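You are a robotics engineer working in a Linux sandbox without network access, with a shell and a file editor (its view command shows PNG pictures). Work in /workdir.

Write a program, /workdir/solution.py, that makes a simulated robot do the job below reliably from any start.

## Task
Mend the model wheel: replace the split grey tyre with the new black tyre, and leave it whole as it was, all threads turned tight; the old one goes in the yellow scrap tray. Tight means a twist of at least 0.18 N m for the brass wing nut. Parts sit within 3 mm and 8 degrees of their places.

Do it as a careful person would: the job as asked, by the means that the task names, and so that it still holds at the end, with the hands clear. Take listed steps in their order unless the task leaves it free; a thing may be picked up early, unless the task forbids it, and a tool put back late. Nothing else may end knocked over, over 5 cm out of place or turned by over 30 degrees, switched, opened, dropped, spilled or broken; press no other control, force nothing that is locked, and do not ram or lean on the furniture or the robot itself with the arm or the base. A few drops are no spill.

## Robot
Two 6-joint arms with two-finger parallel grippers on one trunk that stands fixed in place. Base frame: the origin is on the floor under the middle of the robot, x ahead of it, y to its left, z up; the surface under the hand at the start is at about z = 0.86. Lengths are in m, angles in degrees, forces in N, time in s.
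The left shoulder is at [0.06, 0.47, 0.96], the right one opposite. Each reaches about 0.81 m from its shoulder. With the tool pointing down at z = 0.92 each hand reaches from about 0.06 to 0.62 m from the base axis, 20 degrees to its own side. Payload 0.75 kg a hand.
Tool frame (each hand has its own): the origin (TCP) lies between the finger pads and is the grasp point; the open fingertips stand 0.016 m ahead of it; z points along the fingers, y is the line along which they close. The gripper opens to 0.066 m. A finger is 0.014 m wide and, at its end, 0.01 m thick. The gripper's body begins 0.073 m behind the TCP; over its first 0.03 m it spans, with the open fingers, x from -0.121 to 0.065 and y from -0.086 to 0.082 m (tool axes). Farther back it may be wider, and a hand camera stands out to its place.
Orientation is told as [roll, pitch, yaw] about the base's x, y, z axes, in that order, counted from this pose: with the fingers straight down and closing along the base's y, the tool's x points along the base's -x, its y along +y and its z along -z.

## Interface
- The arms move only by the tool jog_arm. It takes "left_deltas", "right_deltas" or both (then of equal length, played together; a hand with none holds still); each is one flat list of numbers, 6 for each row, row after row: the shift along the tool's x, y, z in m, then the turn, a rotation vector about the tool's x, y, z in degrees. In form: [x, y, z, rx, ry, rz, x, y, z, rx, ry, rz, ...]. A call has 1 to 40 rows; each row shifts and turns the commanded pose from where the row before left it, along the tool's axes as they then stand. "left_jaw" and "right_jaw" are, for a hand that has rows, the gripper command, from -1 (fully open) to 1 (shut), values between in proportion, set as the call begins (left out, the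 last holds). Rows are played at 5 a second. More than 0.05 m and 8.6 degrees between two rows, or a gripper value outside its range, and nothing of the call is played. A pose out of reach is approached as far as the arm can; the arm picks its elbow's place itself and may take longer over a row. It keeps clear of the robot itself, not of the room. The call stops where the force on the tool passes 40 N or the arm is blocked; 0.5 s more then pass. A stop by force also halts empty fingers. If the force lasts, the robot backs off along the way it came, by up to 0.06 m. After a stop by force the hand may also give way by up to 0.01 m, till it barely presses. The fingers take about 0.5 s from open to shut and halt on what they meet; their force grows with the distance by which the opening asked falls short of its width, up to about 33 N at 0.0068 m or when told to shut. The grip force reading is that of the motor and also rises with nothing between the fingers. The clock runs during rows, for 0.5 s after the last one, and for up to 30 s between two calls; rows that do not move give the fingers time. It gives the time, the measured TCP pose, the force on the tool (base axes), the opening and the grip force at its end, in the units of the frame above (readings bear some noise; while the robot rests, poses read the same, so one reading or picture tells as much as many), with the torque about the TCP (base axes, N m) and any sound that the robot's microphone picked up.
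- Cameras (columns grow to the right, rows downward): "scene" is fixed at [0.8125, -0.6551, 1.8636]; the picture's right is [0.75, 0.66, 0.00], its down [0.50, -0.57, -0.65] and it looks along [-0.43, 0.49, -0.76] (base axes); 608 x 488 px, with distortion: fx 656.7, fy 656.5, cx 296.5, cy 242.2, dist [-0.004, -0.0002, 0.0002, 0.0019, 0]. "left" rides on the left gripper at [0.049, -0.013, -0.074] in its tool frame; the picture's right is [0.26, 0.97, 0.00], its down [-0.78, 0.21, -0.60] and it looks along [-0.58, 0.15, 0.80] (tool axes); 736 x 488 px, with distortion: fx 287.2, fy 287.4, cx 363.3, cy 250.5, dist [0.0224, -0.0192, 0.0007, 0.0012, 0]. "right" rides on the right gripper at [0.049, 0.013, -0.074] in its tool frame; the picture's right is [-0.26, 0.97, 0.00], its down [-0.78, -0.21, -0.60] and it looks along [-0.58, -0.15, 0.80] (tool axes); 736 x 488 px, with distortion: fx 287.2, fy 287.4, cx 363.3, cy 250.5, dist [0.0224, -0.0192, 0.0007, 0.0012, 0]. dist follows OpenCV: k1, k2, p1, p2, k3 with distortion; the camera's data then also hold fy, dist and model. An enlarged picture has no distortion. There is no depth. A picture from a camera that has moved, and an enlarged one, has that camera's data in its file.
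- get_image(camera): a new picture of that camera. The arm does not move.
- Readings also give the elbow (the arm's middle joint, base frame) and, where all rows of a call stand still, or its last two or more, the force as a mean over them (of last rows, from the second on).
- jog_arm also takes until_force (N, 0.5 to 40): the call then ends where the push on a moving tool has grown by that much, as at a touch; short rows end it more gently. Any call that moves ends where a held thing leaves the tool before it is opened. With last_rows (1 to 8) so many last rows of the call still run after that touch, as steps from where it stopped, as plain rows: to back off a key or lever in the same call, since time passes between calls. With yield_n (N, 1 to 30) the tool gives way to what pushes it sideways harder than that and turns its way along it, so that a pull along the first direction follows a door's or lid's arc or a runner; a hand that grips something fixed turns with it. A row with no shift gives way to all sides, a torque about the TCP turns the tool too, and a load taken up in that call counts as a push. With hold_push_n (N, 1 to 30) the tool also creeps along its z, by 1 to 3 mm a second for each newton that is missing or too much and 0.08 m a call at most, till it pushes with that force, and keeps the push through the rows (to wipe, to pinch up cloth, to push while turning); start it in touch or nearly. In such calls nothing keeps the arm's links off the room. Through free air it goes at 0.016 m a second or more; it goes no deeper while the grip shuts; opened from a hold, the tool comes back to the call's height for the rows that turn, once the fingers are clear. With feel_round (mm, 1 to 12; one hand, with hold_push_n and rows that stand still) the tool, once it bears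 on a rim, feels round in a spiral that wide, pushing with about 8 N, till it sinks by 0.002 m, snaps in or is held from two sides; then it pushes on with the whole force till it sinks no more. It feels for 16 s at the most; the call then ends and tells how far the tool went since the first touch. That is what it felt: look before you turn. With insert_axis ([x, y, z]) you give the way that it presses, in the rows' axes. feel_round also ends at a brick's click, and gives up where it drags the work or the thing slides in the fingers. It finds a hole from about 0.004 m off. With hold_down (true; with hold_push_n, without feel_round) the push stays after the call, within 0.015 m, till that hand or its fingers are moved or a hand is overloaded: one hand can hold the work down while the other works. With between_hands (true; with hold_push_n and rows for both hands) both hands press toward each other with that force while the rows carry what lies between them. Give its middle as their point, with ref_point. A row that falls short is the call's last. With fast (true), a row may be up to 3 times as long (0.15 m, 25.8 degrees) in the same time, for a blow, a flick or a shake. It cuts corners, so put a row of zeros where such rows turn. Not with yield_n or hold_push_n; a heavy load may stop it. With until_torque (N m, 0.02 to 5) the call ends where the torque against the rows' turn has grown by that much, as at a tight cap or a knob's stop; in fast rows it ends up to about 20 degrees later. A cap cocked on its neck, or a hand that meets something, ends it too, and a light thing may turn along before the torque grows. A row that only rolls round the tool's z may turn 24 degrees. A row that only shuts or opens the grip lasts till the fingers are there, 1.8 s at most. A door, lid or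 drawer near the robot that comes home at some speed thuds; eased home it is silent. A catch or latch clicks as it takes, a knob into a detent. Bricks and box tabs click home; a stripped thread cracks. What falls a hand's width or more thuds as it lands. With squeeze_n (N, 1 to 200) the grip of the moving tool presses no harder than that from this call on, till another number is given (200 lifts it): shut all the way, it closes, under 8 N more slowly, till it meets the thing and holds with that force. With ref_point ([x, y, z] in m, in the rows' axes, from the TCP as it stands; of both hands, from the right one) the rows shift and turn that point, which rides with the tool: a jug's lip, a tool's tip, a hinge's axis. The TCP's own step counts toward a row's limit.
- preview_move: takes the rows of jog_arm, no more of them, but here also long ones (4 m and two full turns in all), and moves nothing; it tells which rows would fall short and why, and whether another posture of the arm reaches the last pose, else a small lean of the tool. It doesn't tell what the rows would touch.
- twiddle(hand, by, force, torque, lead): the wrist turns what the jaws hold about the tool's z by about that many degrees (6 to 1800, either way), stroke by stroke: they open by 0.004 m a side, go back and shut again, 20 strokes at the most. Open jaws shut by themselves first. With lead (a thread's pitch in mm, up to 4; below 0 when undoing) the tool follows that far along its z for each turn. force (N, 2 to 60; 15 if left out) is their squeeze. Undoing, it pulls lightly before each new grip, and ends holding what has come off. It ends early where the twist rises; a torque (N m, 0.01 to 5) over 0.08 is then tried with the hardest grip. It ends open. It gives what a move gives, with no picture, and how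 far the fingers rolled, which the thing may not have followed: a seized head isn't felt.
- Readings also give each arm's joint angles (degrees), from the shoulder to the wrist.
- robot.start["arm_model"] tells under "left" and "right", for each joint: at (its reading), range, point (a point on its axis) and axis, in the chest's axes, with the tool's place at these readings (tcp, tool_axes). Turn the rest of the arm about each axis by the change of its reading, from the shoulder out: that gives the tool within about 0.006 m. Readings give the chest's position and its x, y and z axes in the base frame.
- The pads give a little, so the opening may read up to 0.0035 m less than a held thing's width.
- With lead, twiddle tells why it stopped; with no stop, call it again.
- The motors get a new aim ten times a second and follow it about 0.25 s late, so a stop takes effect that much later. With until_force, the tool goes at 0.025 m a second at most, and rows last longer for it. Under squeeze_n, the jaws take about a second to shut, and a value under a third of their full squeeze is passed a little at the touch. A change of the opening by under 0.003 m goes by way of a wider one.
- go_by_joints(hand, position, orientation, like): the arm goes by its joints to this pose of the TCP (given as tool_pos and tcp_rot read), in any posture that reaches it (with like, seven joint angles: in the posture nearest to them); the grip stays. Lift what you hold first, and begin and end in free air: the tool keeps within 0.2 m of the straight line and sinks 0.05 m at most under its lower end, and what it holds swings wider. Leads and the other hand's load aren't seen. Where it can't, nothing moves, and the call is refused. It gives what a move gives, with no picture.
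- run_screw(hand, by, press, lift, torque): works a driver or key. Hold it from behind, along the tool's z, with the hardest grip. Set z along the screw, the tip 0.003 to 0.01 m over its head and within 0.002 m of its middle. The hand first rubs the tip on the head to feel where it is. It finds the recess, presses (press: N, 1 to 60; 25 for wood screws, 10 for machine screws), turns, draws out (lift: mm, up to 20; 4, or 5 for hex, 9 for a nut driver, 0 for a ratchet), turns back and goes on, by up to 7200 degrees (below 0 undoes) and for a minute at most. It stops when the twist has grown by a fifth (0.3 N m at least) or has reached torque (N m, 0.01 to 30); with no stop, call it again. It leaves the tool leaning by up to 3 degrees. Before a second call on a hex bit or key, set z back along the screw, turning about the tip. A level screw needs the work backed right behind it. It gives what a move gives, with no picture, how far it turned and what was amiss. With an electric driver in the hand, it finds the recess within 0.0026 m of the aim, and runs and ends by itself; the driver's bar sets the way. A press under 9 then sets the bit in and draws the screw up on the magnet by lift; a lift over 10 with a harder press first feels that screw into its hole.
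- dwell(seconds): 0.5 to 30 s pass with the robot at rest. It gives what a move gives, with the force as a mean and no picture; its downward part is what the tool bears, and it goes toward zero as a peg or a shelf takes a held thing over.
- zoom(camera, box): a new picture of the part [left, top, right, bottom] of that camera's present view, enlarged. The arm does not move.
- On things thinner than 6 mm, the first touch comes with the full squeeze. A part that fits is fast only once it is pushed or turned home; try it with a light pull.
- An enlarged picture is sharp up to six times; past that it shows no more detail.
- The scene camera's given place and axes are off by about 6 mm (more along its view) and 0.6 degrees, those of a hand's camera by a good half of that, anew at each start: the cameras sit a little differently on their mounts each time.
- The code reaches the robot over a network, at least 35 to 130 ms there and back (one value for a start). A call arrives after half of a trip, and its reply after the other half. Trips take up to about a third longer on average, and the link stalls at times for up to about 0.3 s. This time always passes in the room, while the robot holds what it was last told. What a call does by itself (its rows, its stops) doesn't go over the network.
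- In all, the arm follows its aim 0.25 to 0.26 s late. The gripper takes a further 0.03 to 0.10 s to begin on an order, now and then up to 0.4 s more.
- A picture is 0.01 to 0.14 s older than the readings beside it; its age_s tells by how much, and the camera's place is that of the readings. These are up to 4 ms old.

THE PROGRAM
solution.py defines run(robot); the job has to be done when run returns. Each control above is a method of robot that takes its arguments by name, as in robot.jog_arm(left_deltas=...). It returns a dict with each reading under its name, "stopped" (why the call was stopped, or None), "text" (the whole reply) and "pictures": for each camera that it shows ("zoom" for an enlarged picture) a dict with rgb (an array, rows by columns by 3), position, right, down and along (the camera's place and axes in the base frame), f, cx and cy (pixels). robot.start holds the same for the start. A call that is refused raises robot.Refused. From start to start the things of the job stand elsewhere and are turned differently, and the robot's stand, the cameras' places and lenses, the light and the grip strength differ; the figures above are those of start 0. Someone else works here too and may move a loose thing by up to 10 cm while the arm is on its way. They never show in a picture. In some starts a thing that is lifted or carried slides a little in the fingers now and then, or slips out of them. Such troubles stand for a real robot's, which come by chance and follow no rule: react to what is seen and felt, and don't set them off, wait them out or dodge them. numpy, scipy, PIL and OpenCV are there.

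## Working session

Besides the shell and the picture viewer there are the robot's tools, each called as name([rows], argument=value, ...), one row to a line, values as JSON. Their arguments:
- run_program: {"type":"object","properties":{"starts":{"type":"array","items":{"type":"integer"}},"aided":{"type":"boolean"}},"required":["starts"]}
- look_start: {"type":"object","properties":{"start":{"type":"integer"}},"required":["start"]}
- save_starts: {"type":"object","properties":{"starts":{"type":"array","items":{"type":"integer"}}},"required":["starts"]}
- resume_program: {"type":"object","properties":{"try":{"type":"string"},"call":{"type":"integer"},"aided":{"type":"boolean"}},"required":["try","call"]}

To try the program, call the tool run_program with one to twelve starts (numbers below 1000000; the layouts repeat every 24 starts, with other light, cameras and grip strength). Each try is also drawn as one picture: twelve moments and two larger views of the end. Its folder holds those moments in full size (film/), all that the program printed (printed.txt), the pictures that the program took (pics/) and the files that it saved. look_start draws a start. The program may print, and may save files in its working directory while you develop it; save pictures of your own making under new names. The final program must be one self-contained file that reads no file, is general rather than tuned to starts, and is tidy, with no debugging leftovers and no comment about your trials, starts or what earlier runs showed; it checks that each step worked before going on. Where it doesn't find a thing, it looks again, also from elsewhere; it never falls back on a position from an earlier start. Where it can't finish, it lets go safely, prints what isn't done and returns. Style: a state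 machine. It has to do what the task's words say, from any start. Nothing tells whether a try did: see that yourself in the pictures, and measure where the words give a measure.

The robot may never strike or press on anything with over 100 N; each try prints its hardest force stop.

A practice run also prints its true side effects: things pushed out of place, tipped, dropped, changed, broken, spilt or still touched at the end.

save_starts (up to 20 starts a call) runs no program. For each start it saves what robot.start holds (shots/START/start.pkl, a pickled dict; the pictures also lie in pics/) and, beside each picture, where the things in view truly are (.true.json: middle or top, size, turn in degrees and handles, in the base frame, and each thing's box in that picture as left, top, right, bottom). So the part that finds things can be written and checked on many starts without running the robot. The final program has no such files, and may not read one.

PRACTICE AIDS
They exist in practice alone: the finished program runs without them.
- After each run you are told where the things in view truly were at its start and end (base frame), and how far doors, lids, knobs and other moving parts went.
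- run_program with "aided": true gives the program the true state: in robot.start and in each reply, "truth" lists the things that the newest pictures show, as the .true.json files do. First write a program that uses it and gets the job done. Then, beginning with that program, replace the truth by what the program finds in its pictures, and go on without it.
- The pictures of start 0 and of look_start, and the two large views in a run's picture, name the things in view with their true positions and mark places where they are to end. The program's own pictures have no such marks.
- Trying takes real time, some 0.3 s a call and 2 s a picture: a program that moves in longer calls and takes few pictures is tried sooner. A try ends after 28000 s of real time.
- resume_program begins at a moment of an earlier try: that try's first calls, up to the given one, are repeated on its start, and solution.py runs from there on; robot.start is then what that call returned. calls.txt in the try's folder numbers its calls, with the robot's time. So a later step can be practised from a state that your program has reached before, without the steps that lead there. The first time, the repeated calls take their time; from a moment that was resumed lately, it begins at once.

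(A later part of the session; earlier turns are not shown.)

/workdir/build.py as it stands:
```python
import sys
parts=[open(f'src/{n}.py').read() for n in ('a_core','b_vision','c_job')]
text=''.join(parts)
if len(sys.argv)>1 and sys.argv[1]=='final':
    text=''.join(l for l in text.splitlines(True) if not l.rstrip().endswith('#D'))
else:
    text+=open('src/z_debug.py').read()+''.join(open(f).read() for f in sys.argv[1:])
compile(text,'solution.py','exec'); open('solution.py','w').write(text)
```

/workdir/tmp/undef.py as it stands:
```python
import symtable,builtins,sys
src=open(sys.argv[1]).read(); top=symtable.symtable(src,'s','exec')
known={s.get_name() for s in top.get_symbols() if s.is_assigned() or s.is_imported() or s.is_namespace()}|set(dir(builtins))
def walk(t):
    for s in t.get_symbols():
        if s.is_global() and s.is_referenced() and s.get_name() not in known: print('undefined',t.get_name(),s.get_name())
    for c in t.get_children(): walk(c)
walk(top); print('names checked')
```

```bash
cd /workdir; python3 build.py final; python3 tmp/undef.py solution.py; cp solution.py tmp/final_v10.py; rm -rf tmp/src_v10; cp -r src tmp/src_v10; md5sum solution.py; grep -n -E "note\(|record\(|DBG|#D|open\(|pickle|truth" solution.py; diff tmp/final_v9.py solution.py | grep '^>' | cut -c1-170; awk 'length>140' solution.py | wc -l
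```

```text
names checked
c65ff5e23bfc6b0100f2e50851842778  solution.py
>     def behind_fingers(self, points):
>         """Which points the fingers hide from a hand's camera."""
>         covered = np.zeros(self.size[::-1], np.uint8)
>         for side in (-1, 1) if self.arm else ():
>             finger = fingers(self.tool.place, self.tool.axes, self.reading.gap)[FINGER_GRID[1] == side]
>             outline = cv2.convexHull(self.project(finger).astype(np.int32))
>             cv2.fillConvexPoly(covered, outline, 1)
>             cv2.polylines(covered, [outline], True, 1, int(0.07 * self.f))
>         return sample(covered, self.project(points)) > 0
> 
>     def level(self, z):
>         return np.dstack([self.places, np.full(self.places.shape[:2], z)])
> 
>         pixels = view.project(self.level(z))
>         marks[view.behind_fingers(self.level(z))] = -1
> PARKED_ARM = np.array([*product(np.linspace(-0.06, 0.28, 8), (-0.04, 0.04), (0.27, 0.38)),
>                        *product(np.linspace(0.18, 0.37, 5), (-0.08, 0, 0.08), (0.15, 0.21, 0.27))])
>         first = robot.start['pictures']['scene']
>         self.scene_size, self.scene_white = np.array(first['rgb'].shape[1::-1]), white_of(first['rgb'])
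>         self.scene_place = np.array(first['position'])
>         for arm, ahead in product(self.arms, (0.33, 0.45)):
>             self.travel(arm, np.array([ahead, 0.13 * arm.outward, 1.10]), pointing_down(0))
>         """The pose of the wheel's stand, found by the red ring on top. A doubtful sighting leads to other viewpoints."""
>         stand, best = None, 0.25
>                 if mark > best:
>                     stand, best = Pose(at(wheel.carry(0.06 * UP), TABLE), spin(wheel.yaw)), mark
>                 if best > 0.55:
>                     return stand
>         if stand is None:
>             raise Mishap('the wheel is not to be found')
>         return stand
>         def patches(view):
>             yield from ((self.main, place, floors) for place in patches(self.main.look()))
> 
>         def from_afar():
>             for eye, view in self.outlooks():
>                 yield from ((eye, place, floors) for place in patches(view))
>             yield from from_afar()
>         self.withdraw()
>         places = patches(self.scene())
>         if not afar:
>             yield from from_afar()
>         """Rest the hand by its shoulder, swung outward as far as it takes to hide none of the work from the fixed camera."""
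>         def hidden(yaw):
>             rays = arm.shoulder + PARKED_ARM @ spin(yaw).T - self.scene_place
>             x, y, _ = (self.scene_place + rays * (TABLE - self.scene_place[2]) / np.minimum(rays[:, 2:], -0.01)).T
>             return np.sum((x > 0.25) & (x < 0.62) & (np.abs(y) < 0.36))
> 
>         yaw = min(arm.outward * np.array([-10, 15, 40, 60]), key=hidden)
>         arm.move(at(arm.shoulder + 0.245 * along(yaw), 1.10), pointing_down(yaw))
>         slack = np.min([arm.slack(chart.level(TABLE + 0.05), FINGERS_DOWN) + 0.03 * (arm is not self.main) for arm in arms], axis=0)
0
```

run_program(starts=[106,111])

```text
start 106: the program ran to its end; ended at 836 s after 741 calls; force stops 0; side effects: none; picture: runs/051_start106/film.png
truly, at the start (base frame, m): new black tyre middle [0.336, -0.115, 0.872], turned -154.0 degrees; red bead ring middle [0.4, 0.03, 0.922], turned -90.0 degrees; brass wing nut middle [0.4, 0.03, 0.935], turned -90.0 degrees; split grey tyre middle [0.4, 0.03, 0.906], turned -90.0 degrees; yellow scrap tray top [0.403, 0.166, 0.864], turned -69.0 degrees; yellow scrap tray middle [0.403, 0.166, 0.872], turned -69.0 degrees; right catch of the spare battery middle [0.596, 0.05, 0.919], slid to -0.0 (shut 0.0, open 0.003); battery charger plug middle [0.65, 0.248, 0.96], turned 0.0 degrees; battery charger cord middle [0.625, 0.19, 0.874]; spare drill battery middle [0.63, 0.05, 0.918], turned 0.0 degrees; failed grey print with shifted layers middle [0.556, -0.069, 0.867], turned 164.0 degrees; battery charger middle [0.63, 0.03, 0.884], turned 0.0 degrees
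truly, at the end (base frame, m): new black tyre middle [0.4, 0.03, 0.906], turned -120.0 degrees; red bead ring middle [0.4, 0.031, 0.922], turned -63.0 degrees; brass wing nut middle [0.4, 0.03, 0.934], turned 46.0 degrees; split grey tyre middle [0.403, 0.173, 0.876], turned -50.0 degrees; yellow scrap tray top [0.403, 0.166, 0.864], turned -69.0 degrees; white USB test lamp middle [0.597, -0.419, 0.864], turned 105.0 degrees
truly, parts that move: right catch of the spare battery slides from 0 (shut) to 3 (open) mm: -0 at the start, -0 to -0 on the way, -0 at the end
Done: the new tyre is on, the wing nut is tight and the old tyre is in the tray.

start 111: the program ran to its end; ended at 945 s after 812 calls; force stops 0; side effects: none; picture: runs/051_start111/film.png
truly, at the start (base frame, m): new black tyre middle [0.435, -0.11, 0.872], turned 102.0 degrees; red bead ring middle [0.4, 0.08, 0.922], turned -90.0 degrees; brass wing nut middle [0.4, 0.08, 0.935], turned -90.0 degrees; split grey tyre middle [0.4, 0.08, 0.906], turned -90.0 degrees; yellow scrap tray top [0.359, 0.206, 0.864], turned -79.0 degrees; yellow scrap tray middle [0.359, 0.206, 0.872], turned -79.0 degrees; right catch of the spare battery middle [0.596, 0.1, 0.919], slid to -0.0 (shut 0.0, open 0.003); failed grey print with shifted layers middle [0.556, -0.019, 0.867], turned 164.0 degrees; spare drill battery middle [0.63, 0.1, 0.918], turned 0.0 degrees; battery charger plug middle [0.65, 0.298, 0.96], turned 0.0 degrees; battery charger cord middle [0.625, 0.24, 0.874]; battery charger middle [0.63, 0.08, 0.884], turned 0.0 degrees; wooden backing block middle [0.65, -0.14, 0.879], turned 94.0 degrees
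truly, at the end (base frame, m): new black tyre middle [0.4, 0.08, 0.906], turned 139.0 degrees; red bead ring middle [0.4, 0.081, 0.922], turned 29.0 degrees; brass wing nut middle [0.4, 0.08, 0.934], turned -128.0 degrees; split grey tyre middle [0.36, 0.213, 0.876], turned -50.0 degrees; yellow scrap tray top [0.359, 0.206, 0.864], turned -79.0 degrees; yellow scrap tray middle [0.359, 0.206, 0.872], turned -79.0 degrees; silver wheel rim middle [0.4, 0.08, 0.911], turned -65.0 degrees; battery charger plug middle [0.65, 0.298, 0.96], turned 0.0 degrees; tin with an alcohol pad middle [0.585, -0.73, 0.867], turned 87.0 degrees; battery charger cord middle [0.625, 0.24, 0.874]
truly, parts that move: right catch of the spare battery slides from 0 (shut) to 3 (open) mm: -0 at the start, -0 to -0 on the way, -0 at the end
Done: the new tyre is on, the wing nut is tight and the old tyre is in the tray.
```

```bash
cd /workdir && md5sum solution.py tmp/final_v10.py && wc -l solution.py && ls
```

```text
c65ff5e23bfc6b0100f2e50851842778  solution.py
c65ff5e23bfc6b0100f2e50851842778  tmp/final_v10.py
1574 solution.py
__pycache__
base.py
body.py
build.py
chk.sh
dev.py
ds.py
e1.py
ed.py
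lg.sh
lib.py
log.txt
pics
runs
sh.py
shots
show.py
solution.py
src
start0
t1.py
t10.py
t11.py
t12.py
t13.py
t14.py
t15.py
t16.py
t17.py
t18.py
t19.py
t2.py
t20.py
t21.py
t22.py
t23.py
t24.py
t25.py
t26.py
t27.py
t28.py
t29.py
t3.py
t30.py
t31.py
t32.py
t33.py
t34.py
t35.py
t4.py
t5.py
t6.py
t7.py
t8.py
t9.py
tmp
vis.py
```

run_program(starts=[114,115,116,117,118,119,120,121,122,123,124,125], aided=false)

```text
start 114: the program ran to its end; ended at 759 s after 653 calls; force stops 0; side effects: none; picture: runs/052_start114/film.png
truly, at the start (base frame, m): new black tyre middle [0.427, 0.035, 0.872], turned 33.0 degrees; red bead ring middle [0.4, 0.13, 0.922], turned -90.0 degrees; brass wing nut middle [0.4, 0.13, 0.935], turned -90.0 degrees; split grey tyre middle [0.4, 0.13, 0.906], turned -90.0 degrees; yellow scrap tray top [0.379, 0.256, 0.864], turned -88.0 degrees; yellow scrap tray middle [0.379, 0.256, 0.872], turned -88.0 degrees; battery charger plug middle [0.65, 0.348, 0.96], turned 0.0 degrees; right catch of the spare battery middle [0.596, 0.15, 0.919], slid to -0.0 (shut 0.0, open 0.003); white USB test lamp middle [0.597, -0.319, 0.864], turned 105.0 degrees
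truly, at the end (base frame, m): new black tyre middle [0.4, 0.13, 0.906], turned 25.0 degrees; red bead ring middle [0.4, 0.13, 0.922], turned -67.0 degrees; brass wing nut middle [0.4, 0.13, 0.934], turned -131.0 degrees; split grey tyre middle [0.378, 0.258, 0.876], turned -43.0 degrees; yellow scrap tray top [0.379, 0.256, 0.864], turned -88.0 degrees; yellow scrap tray middle [0.379, 0.256, 0.872], turned -88.0 degrees; silver wheel rim middle [0.4, 0.13, 0.911], turned -64.0 degrees; battery charger plug middle [0.65, 0.348, 0.96], turned 0.0 degrees; tin with an alcohol pad middle [0.585, -0.68, 0.867], turned 87.0 degrees; battery charger cord middle [0.625, 0.29, 0.874]; right catch of the spare battery middle [0.596, 0.15, 0.919], slid to -0.0 (shut 0.0, open 0.003)
truly, parts that move: right catch of the spare battery slides from 0 (shut) to 3 (open) mm: -0 at the start, -0 to -0 on the way, -0 at the end
Done: the new tyre is on, the wing nut is tight and the old tyre is in the tray.

start 115: the program ran to its end; ended at 820 s after 740 calls; force stops 0; side effects: none; picture: runs/052_start115/film.png
truly, at the start (base frame, m): new black tyre middle [0.463, -0.184, 0.872], turned -45.0 degrees; red bead ring middle [0.4, 0.03, 0.922], turned -90.0 degrees; brass wing nut middle [0.4, 0.03, 0.935], turned -90.0 degrees; split grey tyre middle [0.4, 0.03, 0.906], turned -90.0 degrees; yellow scrap tray top [0.461, 0.157, 0.864], turned -113.0 degrees; yellow scrap tray middle [0.461, 0.157, 0.872], turned -113.0 degrees; failed grey print with shifted layers middle [0.556, -0.069, 0.867], turned 164.0 degrees; right catch of the spare battery middle [0.596, 0.05, 0.919], slid to -0.0 (shut 0.0, open 0.003); spare drill battery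 middle [0.63, 0.05, 0.918], turned 0.0 degrees; battery charger plug middle [0.65, 0.248, 0.96], turned 0.0 degrees; battery charger cord middle [0.625, 0.19, 0.874]; battery charger middle [0.63, 0.03, 0.884], turned 0.0 degrees
truly, at the end (base frame, m): new black tyre middle [0.4, 0.03, 0.906], turned -27.0 degrees; red bead ring middle [0.4, 0.031, 0.922], turned -102.0 degrees; brass wing nut middle [0.4, 0.03, 0.934], turned 43.0 degrees; split grey tyre middle [0.454, 0.16, 0.876], turned -36.0 degrees; yellow scrap tray top [0.461, 0.156, 0.864], turned -113.0 degrees; white USB test lamp middle [0.597, -0.419, 0.864], turned 105.0 degrees; yellow scrap tray middle [0.461, 0.156, 0.872], turned -113.0 degrees; battery charger plug middle [0.65, 0.248, 0.96], turned 0.0 degrees
truly, parts that move: right catch of the spare battery slides from 0 (shut) to 3 (open) mm: -0 at the start, -0 to -0 on the way, -0 at the end
Done: the new tyre is on, the wing nut is tight and the old tyre is in the tray.

start 116: the program ran to its end; ended at 1000 s after 932 calls; force stops 0; side effects: none; picture: runs/052_start116/film.png
truly, at the start (base frame, m): new black tyre middle [0.469, -0.015, 0.872], turned 165.0 degrees; red bead ring middle [0.4, 0.08, 0.922], turned -90.0 degrees; brass wing nut middle [0.4, 0.08, 0.935], turned -90.0 degrees; split grey tyre middle [0.4, 0.08, 0.906], turned -90.0 degrees; yellow scrap tray top [0.432, 0.205, 0.864], turned -79.0 degrees; yellow scrap tray middle [0.432, 0.205, 0.872], turned -79.0 degrees; battery charger plug middle [0.65, 0.298, 0.96], turned 0.0 degrees; failed grey print with shifted layers middle [0.556, -0.019, 0.867], turned 164.0 degrees; right catch of the spare battery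 middle [0.596, 0.1, 0.919], slid to -0.0 (shut 0.0, open 0.003); battery charger cord middle [0.625, 0.24, 0.874]; spare drill battery middle [0.63, 0.1, 0.918], turned 0.0 degrees; battery charger middle [0.63, 0.08, 0.884], turned 0.0 degrees; wooden backing block middle [0.65, -0.14, 0.879], turned 94.0 degrees
truly, at the end (base frame, m): new black tyre middle [0.4, 0.08, 0.906], turned 79.0 degrees; red bead ring middle [0.4, 0.08, 0.922], turned -62.0 degrees; brass wing nut middle [0.4, 0.08, 0.934], turned 55.0 degrees; split grey tyre middle [0.434, 0.209, 0.876], turned -46.0 degrees; yellow scrap tray top [0.432, 0.205, 0.864], turned -79.0 degrees; yellow scrap tray middle [0.432, 0.205, 0.872], turned -79.0 degrees; white USB test lamp middle [0.597, -0.369, 0.864], turned 105.0 degrees; battery charger plug middle [0.65, 0.298, 0.96], turned 0.0 degrees; battery charger cord middle [0.625, 0.24, 0.874]
truly, parts that move: right catch of the spare battery slides from 0 (shut) to 3 (open) mm: -0 at the start, -0 to -0 on the way, -0 at the end
Done: the new tyre is on, the wing nut is tight and the old tyre is in the tray.

start 117: the program ran to its end; ended at 809 s after 719 calls; force stops 0; side effects: none; picture: runs/052_start117/film.png
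truly, at the start (base frame, m): new black tyre middle [0.322, 0.032, 0.872], turned -43.0 degrees; red bead ring middle [0.4, 0.03, 0.922], turned -90.0 degrees; brass wing nut middle [0.4, 0.03, 0.935], turned -90.0 degrees; split grey tyre middle [0.4, 0.03, 0.906], turned -90.0 degrees; yellow scrap tray top [0.407, 0.186, 0.864], turned -125.0 degrees; yellow scrap tray middle [0.407, 0.186, 0.872], turned -125.0 degrees; failed grey print with shifted layers middle [0.556, -0.069, 0.867], turned 164.0 degrees; right catch of the spare battery middle [0.596, 0.05, 0.919], slid to -0.0 (shut 0.0, open 0.003); battery charger plug middle [0.65, 0.248, 0.96], turned 0.0 degrees; spare drill battery middle [0.63, 0.05, 0.918], turned 0.0 degrees; battery charger cord middle [0.625, 0.19, 0.874]; left catch of the spare battery middle [0.664, 0.05, 0.919], slid to -0.0 (shut 0.0, open 0.003); battery charger middle [0.63, 0.03, 0.884], turned 0.0 degrees
truly, at the end (base frame, m): new black tyre middle [0.4, 0.03, 0.906], turned -91.0 degrees; red bead ring middle [0.399, 0.03, 0.922], turned -61.0 degrees; brass wing nut middle [0.4, 0.03, 0.934], turned -133.0 degrees; split grey tyre middle [0.409, 0.186, 0.876], turned -33.0 degrees; yellow scrap tray top [0.407, 0.186, 0.864], turned -125.0 degrees; yellow scrap tray middle [0.407, 0.186, 0.872], turned -125.0 degrees; white USB test lamp middle [0.597, -0.419, 0.864], turned 105.0 degrees; battery charger plug middle [0.65, 0.248, 0.96], turned 0.0 degrees
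truly, parts that move: right catch of the spare battery slides from 0 (shut) to 3 (open) mm: -0 at the start, -0 to -0 on the way, -0 at the end; left catch of the spare battery slides from 0 (shut) to 3 (open) mm: -0 at the start, -0 to -0 on the way, -0 at the end
Done: the new tyre is on, the wing nut is tight and the old tyre is in the tray.

start 118: the program ran to its end; ended at 978 s after 832 calls; force stops 0; side effects: none; picture: runs/052_start118/film.png
truly, at the start (base frame, m): new black tyre middle [0.472, -0.194, 0.872], turned 162.0 degrees; red bead ring middle [0.4, -0.07, 0.922], turned -90.0 degrees; brass wing nut middle [0.4, -0.07, 0.935], turned -90.0 degrees; split grey tyre middle [0.4, -0.07, 0.906], turned -90.0 degrees; yellow scrap tray top [0.479, 0.095, 0.864], turned -56.0 degrees; yellow scrap tray middle [0.479, 0.095, 0.872], turned -56.0 degrees; failed grey print with shifted layers middle [0.556, -0.169, 0.867], turned 164.0 degrees; right catch of the spare battery middle [0.597, -0.05, 0.919], slid to -0.0 (shut 0.0, open 0.003); battery charger plug middle [0.65, 0.148, 0.96], turned 0.0 degrees; spare drill battery middle [0.63, -0.05, 0.918], turned 0.0 degrees; battery charger cord middle [0.625, 0.09, 0.874]; battery charger middle [0.63, -0.07, 0.884], turned 0.0 degrees; wooden backing block middle [0.65, -0.29, 0.879], turned 94.0 degrees; left catch of the spare battery middle [0.664, -0.05, 0.919], slid to -0.0 (shut 0.0, open 0.003)
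truly, at the end (base frame, m): new black tyre middle [0.4, -0.07, 0.906], turned 175.0 degrees; red bead ring middle [0.4, -0.07, 0.922], turned -64.0 degrees; brass wing nut middle [0.4, -0.07, 0.934], turned 146.0 degrees; split grey tyre middle [0.481, 0.093, 0.876], turned -22.0 degrees; yellow scrap tray top [0.479, 0.095, 0.864], turned -56.0 degrees; white USB test lamp middle [0.597, -0.519, 0.864], turned 105.0 degrees; failed grey print with shifted layers middle [0.556, -0.169, 0.867], turned 164.0 degrees; wooden backing block middle [0.65, -0.29, 0.879], turned 94.0 degrees; yellow scrap tray middle [0.479, 0.095, 0.872], turned -56.0 degrees
truly, parts that move: right catch of the spare battery slides from 0 (shut) to 3 (open) mm: -0 at the start, -0 to -0 on the way, -0 at the end; left catch of the spare battery slides from 0 (shut) to 3 (open) mm: -0 at the start, -0 to -0 on the way, -0 at the end
Mishap: the part has slipped in the fingers
Done: the new tyre is on, the wing nut is tight and the old tyre is in the tray.

start 119: the program ran to its end; ended at 909 s after 784 calls; force stops 0; side effects: none; picture: runs/052_start119/film.png
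truly, at the start (base frame, m): new black tyre middle [0.419, -0.053, 0.872], turned 41.0 degrees; red bead ring middle [0.45, 0.08, 0.922], turned -90.0 degrees; brass wing nut middle [0.45, 0.08, 0.935], turned -90.0 degrees; split grey tyre middle [0.45, 0.08, 0.906], turned -90.0 degrees; yellow scrap tray top [0.494, 0.198, 0.864], turned -86.0 degrees; yellow scrap tray middle [0.494, 0.198, 0.872], turned -86.0 degrees; right catch of the spare battery middle [0.646, 0.1, 0.919], slid to -0.0 (shut 0.0, open 0.003); failed grey print with shifted layers middle [0.606, -0.019, 0.867], turned 164.0 degrees; spare drill battery middle [0.68, 0.1, 0.918], turned 0.0 degrees; battery charger plug middle [0.7, 0.298, 0.96], turned 0.0 degrees; battery charger cord middle [0.675, 0.24, 0.874]; battery charger middle [0.68, 0.08, 0.884], turned 0.0 degrees
truly, at the end (base frame, m): new black tyre middle [0.45, 0.08, 0.906], turned 50.0 degrees; red bead ring middle [0.45, 0.081, 0.922], turned -72.0 degrees; brass wing nut middle [0.45, 0.08, 0.934], turned 51.0 degrees; split grey tyre middle [0.495, 0.2, 0.876], turned -44.0 degrees; yellow scrap tray top [0.494, 0.198, 0.864], turned -86.0 degrees; yellow scrap tray middle [0.494, 0.198, 0.872], turned -86.0 degrees; battery charger plug middle [0.7, 0.298, 0.96], turned 0.0 degrees
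truly, parts that move: right catch of the spare battery slides from 0 (shut) to 3 (open) mm: -0 at the start, -0 to -0 on the way, -0 at the end
Done: the new tyre is on, the wing nut is tight and the old tyre is in the tray.

start 120: the program ran to its end; ended at 775 s after 685 calls; force stops 0; side effects: none; picture: runs/052_start120/film.png
truly, at the start (base frame, m): new black tyre middle [0.509, -0.176, 0.872], turned 136.0 degrees; red bead ring middle [0.4, -0.17, 0.922], turned -90.0 degrees; brass wing nut middle [0.4, -0.17, 0.935], turned -90.0 degrees; split grey tyre middle [0.4, -0.17, 0.906], turned -90.0 degrees; yellow scrap tray top [0.395, 0.009, 0.864], turned -81.0 degrees; yellow scrap tray middle [0.395, 0.009, 0.872], turned -81.0 degrees; failed grey print with shifted layers middle [0.556, -0.269, 0.867], turned 164.0 degrees; right catch of the spare battery middle [0.596, -0.15, 0.919], slid to -0.0 (shut 0.0, open 0.003); spare drill battery middle [0.63, -0.15, 0.918], turned 0.0 degrees; battery charger plug middle [0.65, 0.048, 0.96], turned 0.0 degrees; battery charger middle [0.63, -0.17, 0.884], turned 0.0 degrees; battery charger cord middle [0.625, -0.01, 0.874]; wooden backing block middle [0.65, -0.39, 0.879], turned 94.0 degrees
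truly, at the end (base frame, m): new black tyre middle [0.4, -0.17, 0.906], turned 139.0 degrees; red bead ring middle [0.4, -0.17, 0.922], turned -18.0 degrees; brass wing nut middle [0.4, -0.17, 0.934], turned 139.0 degrees; split grey tyre middle [0.394, 0.011, 0.876], turned -46.0 degrees; yellow scrap tray top [0.395, 0.009, 0.864], turned -81.0 degrees; failed grey print with shifted layers middle [0.556, -0.269, 0.867], turned 164.0 degrees; wooden backing block middle [0.65, -0.39, 0.879], turned 94.0 degrees; right catch of the spare battery middle [0.596, -0.15, 0.919], slid to -0.0 (shut 0.0, open 0.003)
truly, parts that move: right catch of the spare battery slides from 0 (shut) to 3 (open) mm: -0 at the start, -0 to -0 on the way, -0 at the end
Done: the new tyre is on, the wing nut is tight and the old tyre is in the tray.

start 121: the program ran to its end; ended at 834 s after 764 calls; force stops 0; side effects: none; picture: runs/052_start121/film.png
truly, at the start (base frame, m): new black tyre middle [0.342, -0.13, 0.872], turned -162.0 degrees; red bead ring middle [0.4, -0.07, 0.922], turned -90.0 degrees; brass wing nut middle [0.4, -0.07, 0.935], turned -90.0 degrees; split grey tyre middle [0.4, -0.07, 0.906], turned -90.0 degrees; yellow scrap tray top [0.419, 0.062, 0.864], turned -99.0 degrees; yellow scrap tray middle [0.419, 0.062, 0.872], turned -99.0 degrees; failed grey print with shifted layers middle [0.556, -0.169, 0.867], turned 164.0 degrees; right catch of the spare battery middle [0.596, -0.05, 0.919], slid to -0.0 (shut 0.0, open 0.003); spare drill battery middle [0.63, -0.05, 0.918], turned 0.0 degrees; battery charger plug middle [0.65, 0.148, 0.96], turned 0.0 degrees; battery charger cord middle [0.625, 0.09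, 0.874]; battery charger middle [0.63, -0.07, 0.884], turned 0.0 degrees; wooden backing block middle [0.65, -0.29, 0.879], turned 94.0 degrees
truly, at the end (base frame, m): new black tyre middle [0.4, -0.07, 0.906], turned -123.0 degrees; red bead ring middle [0.4, -0.07, 0.922], turned -54.0 degrees; brass wing nut middle [0.4, -0.07, 0.934], turned 143.0 degrees; split grey tyre middle [0.417, 0.058, 0.876], turned -44.0 degrees; yellow scrap tray top [0.419, 0.062, 0.864], turned -99.0 degrees; white USB test lamp middle [0.597, -0.519, 0.864], turned 105.0 degrees; wooden backing block middle [0.65, -0.29, 0.879], turned 94.0 degrees
truly, parts that move: right catch of the spare battery slides from 0 (shut) to 3 (open) mm: -0 at the start, -0 to -0 on the way, -0 at the end
Mishap: the wing nut is not as it should be
Done: the new tyre is on, the wing nut is tight and the old tyre is in the tray.

start 122: the program ran to its end; ended at 886 s after 771 calls; force stops 0; side effects: none; picture: runs/052_start122/film.png
truly, at the start (base frame, m): new black tyre middle [0.452, -0.194, 0.872], turned -25.0 degrees; red bead ring middle [0.4, 0.03, 0.922], turned -90.0 degrees; brass wing nut middle [0.4, 0.03, 0.935], turned -90.0 degrees; split grey tyre middle [0.4, 0.03, 0.906], turned -90.0 degrees; yellow scrap tray top [0.376, 0.167, 0.864], turned -70.0 degrees; yellow scrap tray middle [0.376, 0.167, 0.872], turned -70.0 degrees; right catch of the spare battery middle [0.596, 0.05, 0.919], slid to -0.0 (shut 0.0, open 0.003); failed grey print with shifted layers middle [0.556, -0.069, 0.867], turned 164.0 degrees; battery charger plug middle [0.65, 0.248, 0.96], turned 0.0 degrees; spare drill battery middle [0.63, 0.05, 0.918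], turned 0.0 degrees; battery charger cord middle [0.625, 0.19, 0.874]; battery charger middle [0.63, 0.03, 0.884], turned 0.0 degrees; left catch of the spare battery middle [0.663, 0.05, 0.919], slid to -0.0 (shut 0.0, open 0.003)
truly, at the end (base frame, m): new black tyre middle [0.4, 0.03, 0.906], turned -41.0 degrees; red bead ring middle [0.4, 0.03, 0.922], turned -70.0 degrees; brass wing nut middle [0.4, 0.03, 0.934], turned -136.0 degrees; split grey tyre middle [0.376, 0.165, 0.876], turned -53.0 degrees; yellow scrap tray top [0.376, 0.167, 0.864], turned -70.0 degrees; yellow scrap tray middle [0.376, 0.167, 0.872], turned -70.0 degrees; battery charger plug middle [0.65, 0.248, 0.96], turned 0.0 degrees; tin with an alcohol pad middle [0.585, -0.78, 0.867], turned 87.0 degrees
truly, parts that move: right catch of the spare battery slides from 0 (shut) to 3 (open) mm: -0 at the start, -0 to -0 on the way, -0 at the end; left catch of the spare battery slides from 0 (shut) to 3 (open) mm: -0 at the start, -0 to -0 on the way, -0 at the end
Done: the new tyre is on, the wing nut is tight and the old tyre is in the tray.

start 123: the program ran to its end; ended at 830 s after 751 calls; force stops 0; side effects: none; picture: runs/052_start123/film.png
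truly, at the start (base frame, m): new black tyre middle [0.491, -0.095, 0.872], turned -75.0 degrees; red bead ring middle [0.4, -0.07, 0.922], turned -90.0 degrees; brass wing nut middle [0.4, -0.07, 0.935], turned -90.0 degrees; split grey tyre middle [0.4, -0.07, 0.906], turned -90.0 degrees; yellow scrap tray top [0.462, 0.07, 0.864], turned -106.0 degrees; yellow scrap tray middle [0.462, 0.07, 0.872], turned -106.0 degrees; right catch of the spare battery middle [0.597, -0.05, 0.919], slid to -0.0 (shut 0.0, open 0.003); failed grey print with shifted layers middle [0.556, -0.169, 0.867], turned 164.0 degrees; battery charger plug middle [0.65, 0.148, 0.96], turned 0.0 degrees; spare drill battery middle [0.63, -0.05, 0.918], turned 0.0 degrees; battery charger cord middle [0.625, 0.09, 0.874]; battery charger middle [0.63, -0.07, 0.884], turned 0.0 degrees
truly, at the end (base frame, m): new black tyre middle [0.4, -0.07, 0.906], turned -78.0 degrees; red bead ring middle [0.4, -0.07, 0.922], turned -27.0 degrees; brass wing nut middle [0.4, -0.07, 0.934], turned 150.0 degrees; split grey tyre middle [0.465, 0.073, 0.876], turned -85.0 degrees; yellow scrap tray top [0.462, 0.07, 0.864], turned -106.0 degrees; white USB test lamp middle [0.597, -0.519, 0.864], turned 105.0 degrees; failed grey print with shifted layers middle [0.556, -0.169, 0.867], turned 164.0 degrees; wooden backing block middle [0.65, -0.29, 0.879], turned 94.0 degrees
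truly, parts that move: right catch of the spare battery slides from 0 (shut) to 3 (open) mm: -0 at the start, -0 to -0 on the way, -0 at the end
Done: the new tyre is on, the wing nut is tight and the old tyre is in the tray.

start 124: the program ran to its end; ended at 764 s after 705 calls; force stops 0; side effects: none; picture: runs/052_start124/film.png
truly, at the start (base frame, m): new black tyre middle [0.332, -0.074, 0.872], turned 77.0 degrees; red bead ring middle [0.4, -0.07, 0.922], turned -90.0 degrees; brass wing nut middle [0.4, -0.07, 0.935], turned -90.0 degrees; split grey tyre middle [0.4, -0.07, 0.906], turned -90.0 degrees; yellow scrap tray top [0.403, 0.079, 0.864], turned -65.0 degrees; yellow scrap tray middle [0.403, 0.079, 0.872], turned -65.0 degrees; failed grey print with shifted layers middle [0.556, -0.169, 0.867], turned 164.0 degrees; right catch of the spare battery middle [0.596, -0.05, 0.919], slid to -0.0 (shut 0.0, open 0.003); spare drill battery middle [0.63, -0.05, 0.918], turned 0.0 degrees; battery charger plug middle [0.65, 0.148, 0.96], turned 0.0 degrees; battery charger middle [0.63, -0.07, 0.884], turned 0.0 degrees; battery charger cord middle [0.625, 0.09, 0.874]; wooden backing block middle [0.65, -0.29, 0.879], turned 94.0 degrees
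truly, at the end (base frame, m): new black tyre middle [0.4, -0.07, 0.906], turned 121.0 degrees; red bead ring middle [0.399, -0.07, 0.922], turned -61.0 degrees; brass wing nut middle [0.4, -0.07, 0.934], turned 149.0 degrees; split grey tyre middle [0.402, 0.072, 0.876], turned -42.0 degrees; yellow scrap tray top [0.403, 0.079, 0.864], turned -65.0 degrees; white USB test lamp middle [0.597, -0.519, 0.864], turned 105.0 degrees; yellow scrap tray middle [0.403, 0.079, 0.872], turned -65.0 degrees; failed grey print with shifted layers middle [0.556, -0.169, 0.867], turned 164.0 degrees; wooden backing block middle [0.65, -0.29, 0.879], turned 94.0 degrees
truly, parts that move: right catch of the spare battery slides from 0 (shut) to 3 (open) mm: -0 at the start, -0 to -0 on the way, -0 at the end
Done: the new tyre is on, the wing nut is tight and the old tyre is in the tray.

start 125: the program ran to its end; ended at 875 s after 788 calls; force stops 0; side effects: none; picture: runs/052_start125/film.png
truly, at the start (base frame, m): new black tyre middle [0.474, 0.078, 0.872], turned -139.0 degrees; red bead ring middle [0.4, 0.08, 0.922], turned -90.0 degrees; brass wing nut middle [0.4, 0.08, 0.935], turned -90.0 degrees; split grey tyre middle [0.4, 0.08, 0.906], turned -90.0 degrees; yellow scrap tray top [0.443, -0.136, 0.864], turned 92.0 degrees; yellow scrap tray middle [0.443, -0.136, 0.872], turned 92.0 degrees; right catch of the spare battery middle [0.596, 0.1, 0.919], slid to -0.0 (shut 0.0, open 0.003); failed grey print with shifted layers middle [0.556, -0.019, 0.867], turned 164.0 degrees; spare drill battery middle [0.63, 0.1, 0.918], turned 0.0 degrees; battery charger plug middle [0.65, 0.298, 0.96], turned 0.0 degrees; battery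 charger cord middle [0.625, 0.24, 0.874]; battery charger middle [0.63, 0.08, 0.884], turned 0.0 degrees; left catch of the spare battery middle [0.664, 0.1, 0.919], slid to -0.0 (shut 0.0, open 0.003); wooden backing block middle [0.65, -0.14, 0.879], turned 94.0 degrees
truly, at the end (base frame, m): new black tyre middle [0.4, 0.08, 0.906], turned -167.0 degrees; red bead ring middle [0.4, 0.08, 0.922], turned -63.0 degrees; brass wing nut middle [0.4, 0.08, 0.934], turned 46.0 degrees; split grey tyre middle [0.441, -0.134, 0.876], turned -89.0 degrees; yellow scrap tray top [0.443, -0.136, 0.864], turned 92.0 degrees; white USB test lamp middle [0.597, -0.369, 0.864], turned 105.0 degrees; battery charger plug middle [0.65, 0.298, 0.96], turned 0.0 degrees; yellow scrap tray middle [0.443, -0.136, 0.872], turned 92.0 degrees; battery charger cord middle [0.625, 0.24, 0.874]
truly, parts that move: right catch of the spare battery slides from 0 (shut) to 3 (open) mm: -0 at the start, -0 to -0 on the way, -0 at the end; left catch of the spare battery slides from 0 (shut) to 3 (open) mm: -0 at the start, -0 to -0 on the way, -0 at the end
Done: the new tyre is on, the wing nut is tight and the old tyre is in the tray.
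```

View /workdir/runs/052_start121/film.png

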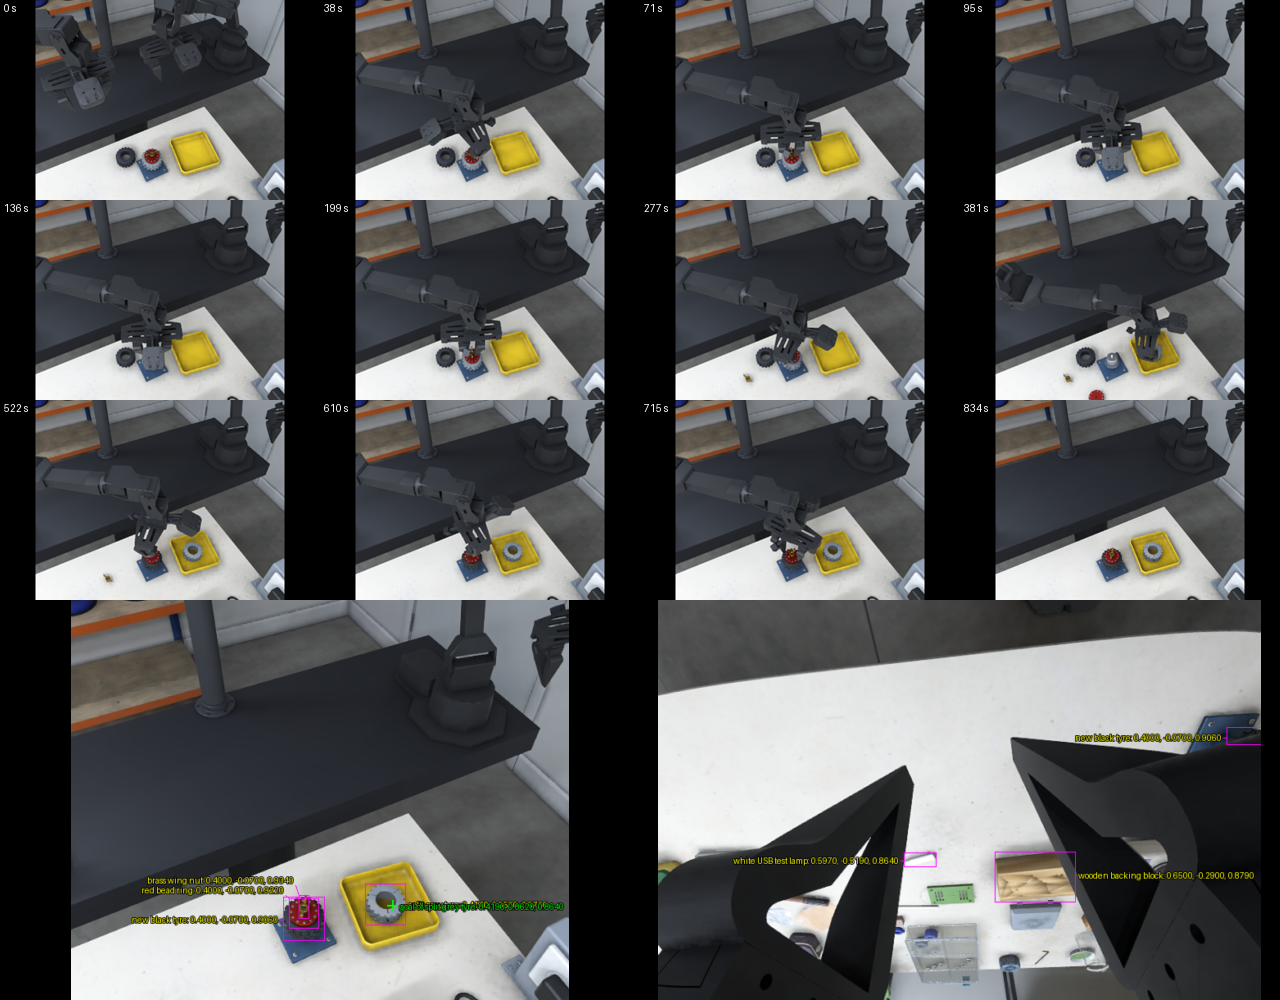

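View /workdir/runs/052_start118/film.png

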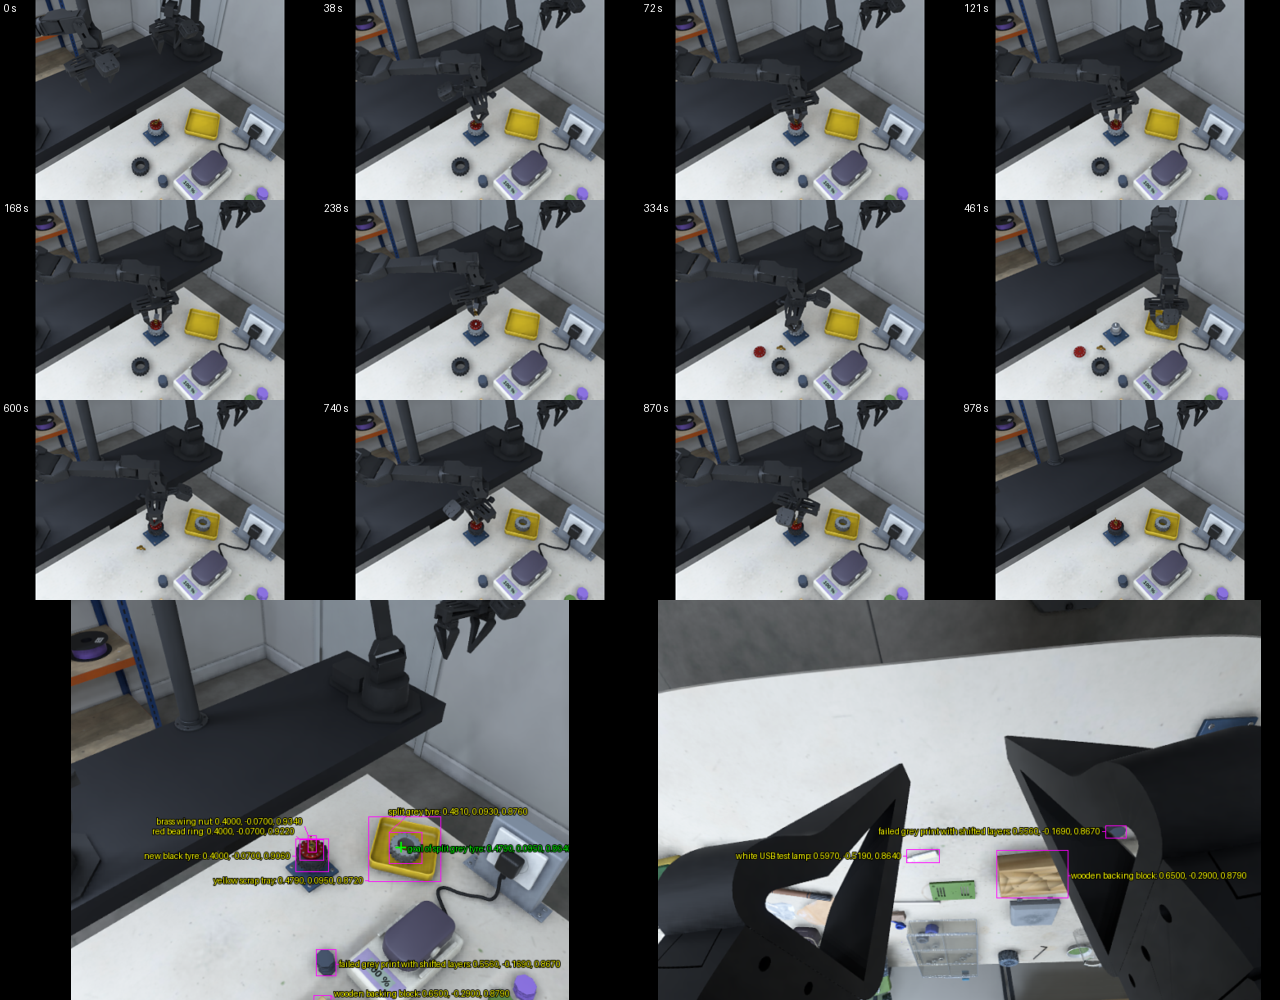

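```bash
cd /workdir && ls runs/052_start121 && sed -n 1,140p solution.py
```

```text
calls.txt
film
film.png
pics
printed.txt
solution.py
"""Change the tyre of the model wheel.

The job is a state machine (Job, run):

    find_wheel -> undo_nut -> remove_nut -> remove_ring -> scrap_tyre -> fit_tyre
               -> fit_ring -> start_nut -> drive_nut -> tighten_nut -> inspect

Parts are found by fitting their outlines to pictures. The arms' readings are put right by a
calibration over the wheel. After a mishap the hand is cleared, the part is looked for again and
the same state runs anew. Lengths are in m and angles in degrees, unless told otherwise.
"""
from collections import namedtuple
from functools import cached_property
from itertools import product

import cv2
import numpy as np
from scipy.spatial import ConvexHull
from scipy.spatial.transform import Rotation

TABLE = 0.86
PLATE = 0.868
STUD = 0.933
UP = np.array([0.0, 0.0, 1.0])
FINGERS_DOWN = np.diag([-1.0, 1.0, -1.0])
STILL = [0.0] * 6


class Failed(Exception):
    """A step that cannot be finished."""


class Mishap(Failed):
    """A step that went amiss and can be tried again after a new look."""


def turn(rotvec):
    return Rotation.from_rotvec(rotvec).as_matrix()


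def rotvec_of(matrix):
    return Rotation.from_matrix(matrix).as_rotvec()


def angle_between(a, b):
    return np.degrees(np.arccos(np.clip(np.dot(a, b), -1, 1)))


def spin(degrees):
    return turn(UP * np.radians(degrees))


def wrap(degrees, period=360.0):
    return (degrees + period / 2) % period - period / 2


def bearing(vector):
    return np.degrees(np.arctan2(vector[1], vector[0]))


def along(degrees):
    return np.array([np.cos(np.radians(degrees)), np.sin(np.radians(degrees)), 0.0])


def at(place, z):
    return np.array([place[0], place[1], z])


def apart(a, b):
    return float(np.hypot(a[0] - b[0], a[1] - b[1]))


def yaw_of(axes):
    return bearing(spin(-90) @ axes[:, 1])


def pointing_down(yaw, lean=0.0):
    """Tool axes with the fingers down, or leaning out by some degrees toward the yaw."""
    return spin(yaw) @ turn([0.0, -np.radians(lean), 0.0]) @ FINGERS_DOWN


def righting(axis):
    """The least turn that stands this axis upright."""
    return Rotation.align_vectors([UP], [axis])[0].as_matrix()


def ball(centre, radius):
    ways = np.array([way for way in np.ndindex(3, 3, 3) if way != (1, 1, 1)]) - 1
    return centre + radius * ways / np.linalg.norm(ways, axis=1)[:, None]


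def white_of(rgb):
    """The colour of the palest part of a picture, which is the table's; the cast is taken from where it isn't burnt out."""
    pale = rgb.min(axis=2)
    level, cast = (np.median(rgb[p >= np.percentile(p, share)], axis=0) + 2.0
                   for p, share in ((pale, 85), (pale * (rgb.max(axis=2) < 250), 92)))
    return cast * level[1] / cast[1]


class Reading:
    """What the motors tell of one arm at one moment."""

    def __init__(self, reply, side):
        self.place = np.array(reply[side + '_tool_pos'])
        self.axes = Rotation.from_euler('xyz', reply[side + '_tcp_rot'], degrees=True).as_matrix() @ FINGERS_DOWN
        self.joints = np.radians(reply[side + '_joint angles'])[Arm.JOINTS]
        self.gap = reply[side + '_finger_gap']
        self.force = np.array(reply[side + '_ft_force'])
        self.torque = np.array(reply[side + '_torque'])


class Link:
    """The line to the robot; it keeps the newest readings."""

    def __init__(self, robot):
        self.robot = robot
        self.reply = robot.start

    def call(self, control, **arguments):
        reply = getattr(self.robot, control)(**arguments)
        if 'left_tool_pos' in reply:
            self.reply = reply
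        return reply


class Arm:
    """One arm with its camera. `error` holds its joint offsets, its base shift, and its camera's shift and turn."""
    JOINTS = [0, 1, 3, 4, 5, 6]
    HAND_LENGTH = 0.2
    STRETCH = 0.594
    TOUCH = 6.5

    def __init__(self, link, side, start):
        self.link, self.side = link, side
        self.outward = 1.0 if side == 'left' else -1.0
        model = start['arm_model'][side]
        chest, chest_axes = np.array(start['chest position']), np.array(start['chest axes']).T
        self.rest = np.radians(model['at'])[self.JOINTS]
        self.pivots = np.array(model['point'])[self.JOINTS] @ chest_axes.T + chest
        self.hinges = np.array(model['axis'])[self.JOINTS] @ chest_axes.T
```

```bash
cd /workdir && grep -n "not as it should be\|has slipped in the fingers" solution.py; cat runs/052_start121/printed.txt; echo; head -5 runs/052_start121/calls.txt | cut -c1-250; ls runs/052_start121/pics | wc -l; ls runs/052_start121/pics | tail -30; cat tmp/cs.py
```

```text
228:                raise Mishap('the part has slipped in the fingers')
918:            raise Mishap(f'the {part.name} is not as it should be')
Mishap: the wing nut is not as it should be
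Done: the new tyre is on, the wing nut is tight and the old tyre is in the tray.

1 3.3 s jog_arm
2 5.4 s jog_arm
3 5.5 s zoom
4 5.8 s zoom
5 6.3 s zoom
178
682_zoom.json
682_zoom.png
690_zoom.json
690_zoom.png
698_zoom.json
698_zoom.png
705_zoom.json
705_zoom.png
713_zoom.json
713_zoom.png
719_zoom.json
719_zoom.png
739_zoom.json
739_zoom.png
748_zoom.json
748_zoom.png
763_zoom.json
763_zoom.png
774_zoom.json
774_zoom.png
806_zoom.json
806_zoom.png
811_zoom.json
811_zoom.png
813_zoom.json
813_zoom.png
816_zoom.json
816_zoom.png
817_zoom.json
817_zoom.png
import sys,glob,os,cv2,numpy as np
ims=[]; W=8
for a in sys.argv[1:]:
    run,lo,hi=a.split(':'); lo,hi=int(lo),int(hi)
    L=sorted(int(os.path.basename(f).split('_')[0]) for f in glob.glob(f'/workdir/runs/{run}/pics/*zoom.json'))
    C=[int(l.split()[0]) for l in open(f'/workdir/runs/{run}/calls.txt') if l.split()[-1]=='zoom']
    for c,n in zip(C,L):
        if lo<=c<=hi:
            im=cv2.imread(f'/workdir/runs/{run}/pics/{n:03d}_zoom.png'); im=cv2.resize(im,(180,122),interpolation=cv2.INTER_AREA)
            cv2.putText(im,run[9:]+':'+str(c),(3,14),0,0.45,(0,255,0),1); ims.append(im)
    while len(ims)%W: ims.append(np.zeros_like(ims[0]))
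cv2.imwrite('/workdir/tmp/s.png',np.vstack([np.hstack(ims[i:i+W]) for i in range(0,len(ims),W)]))
```

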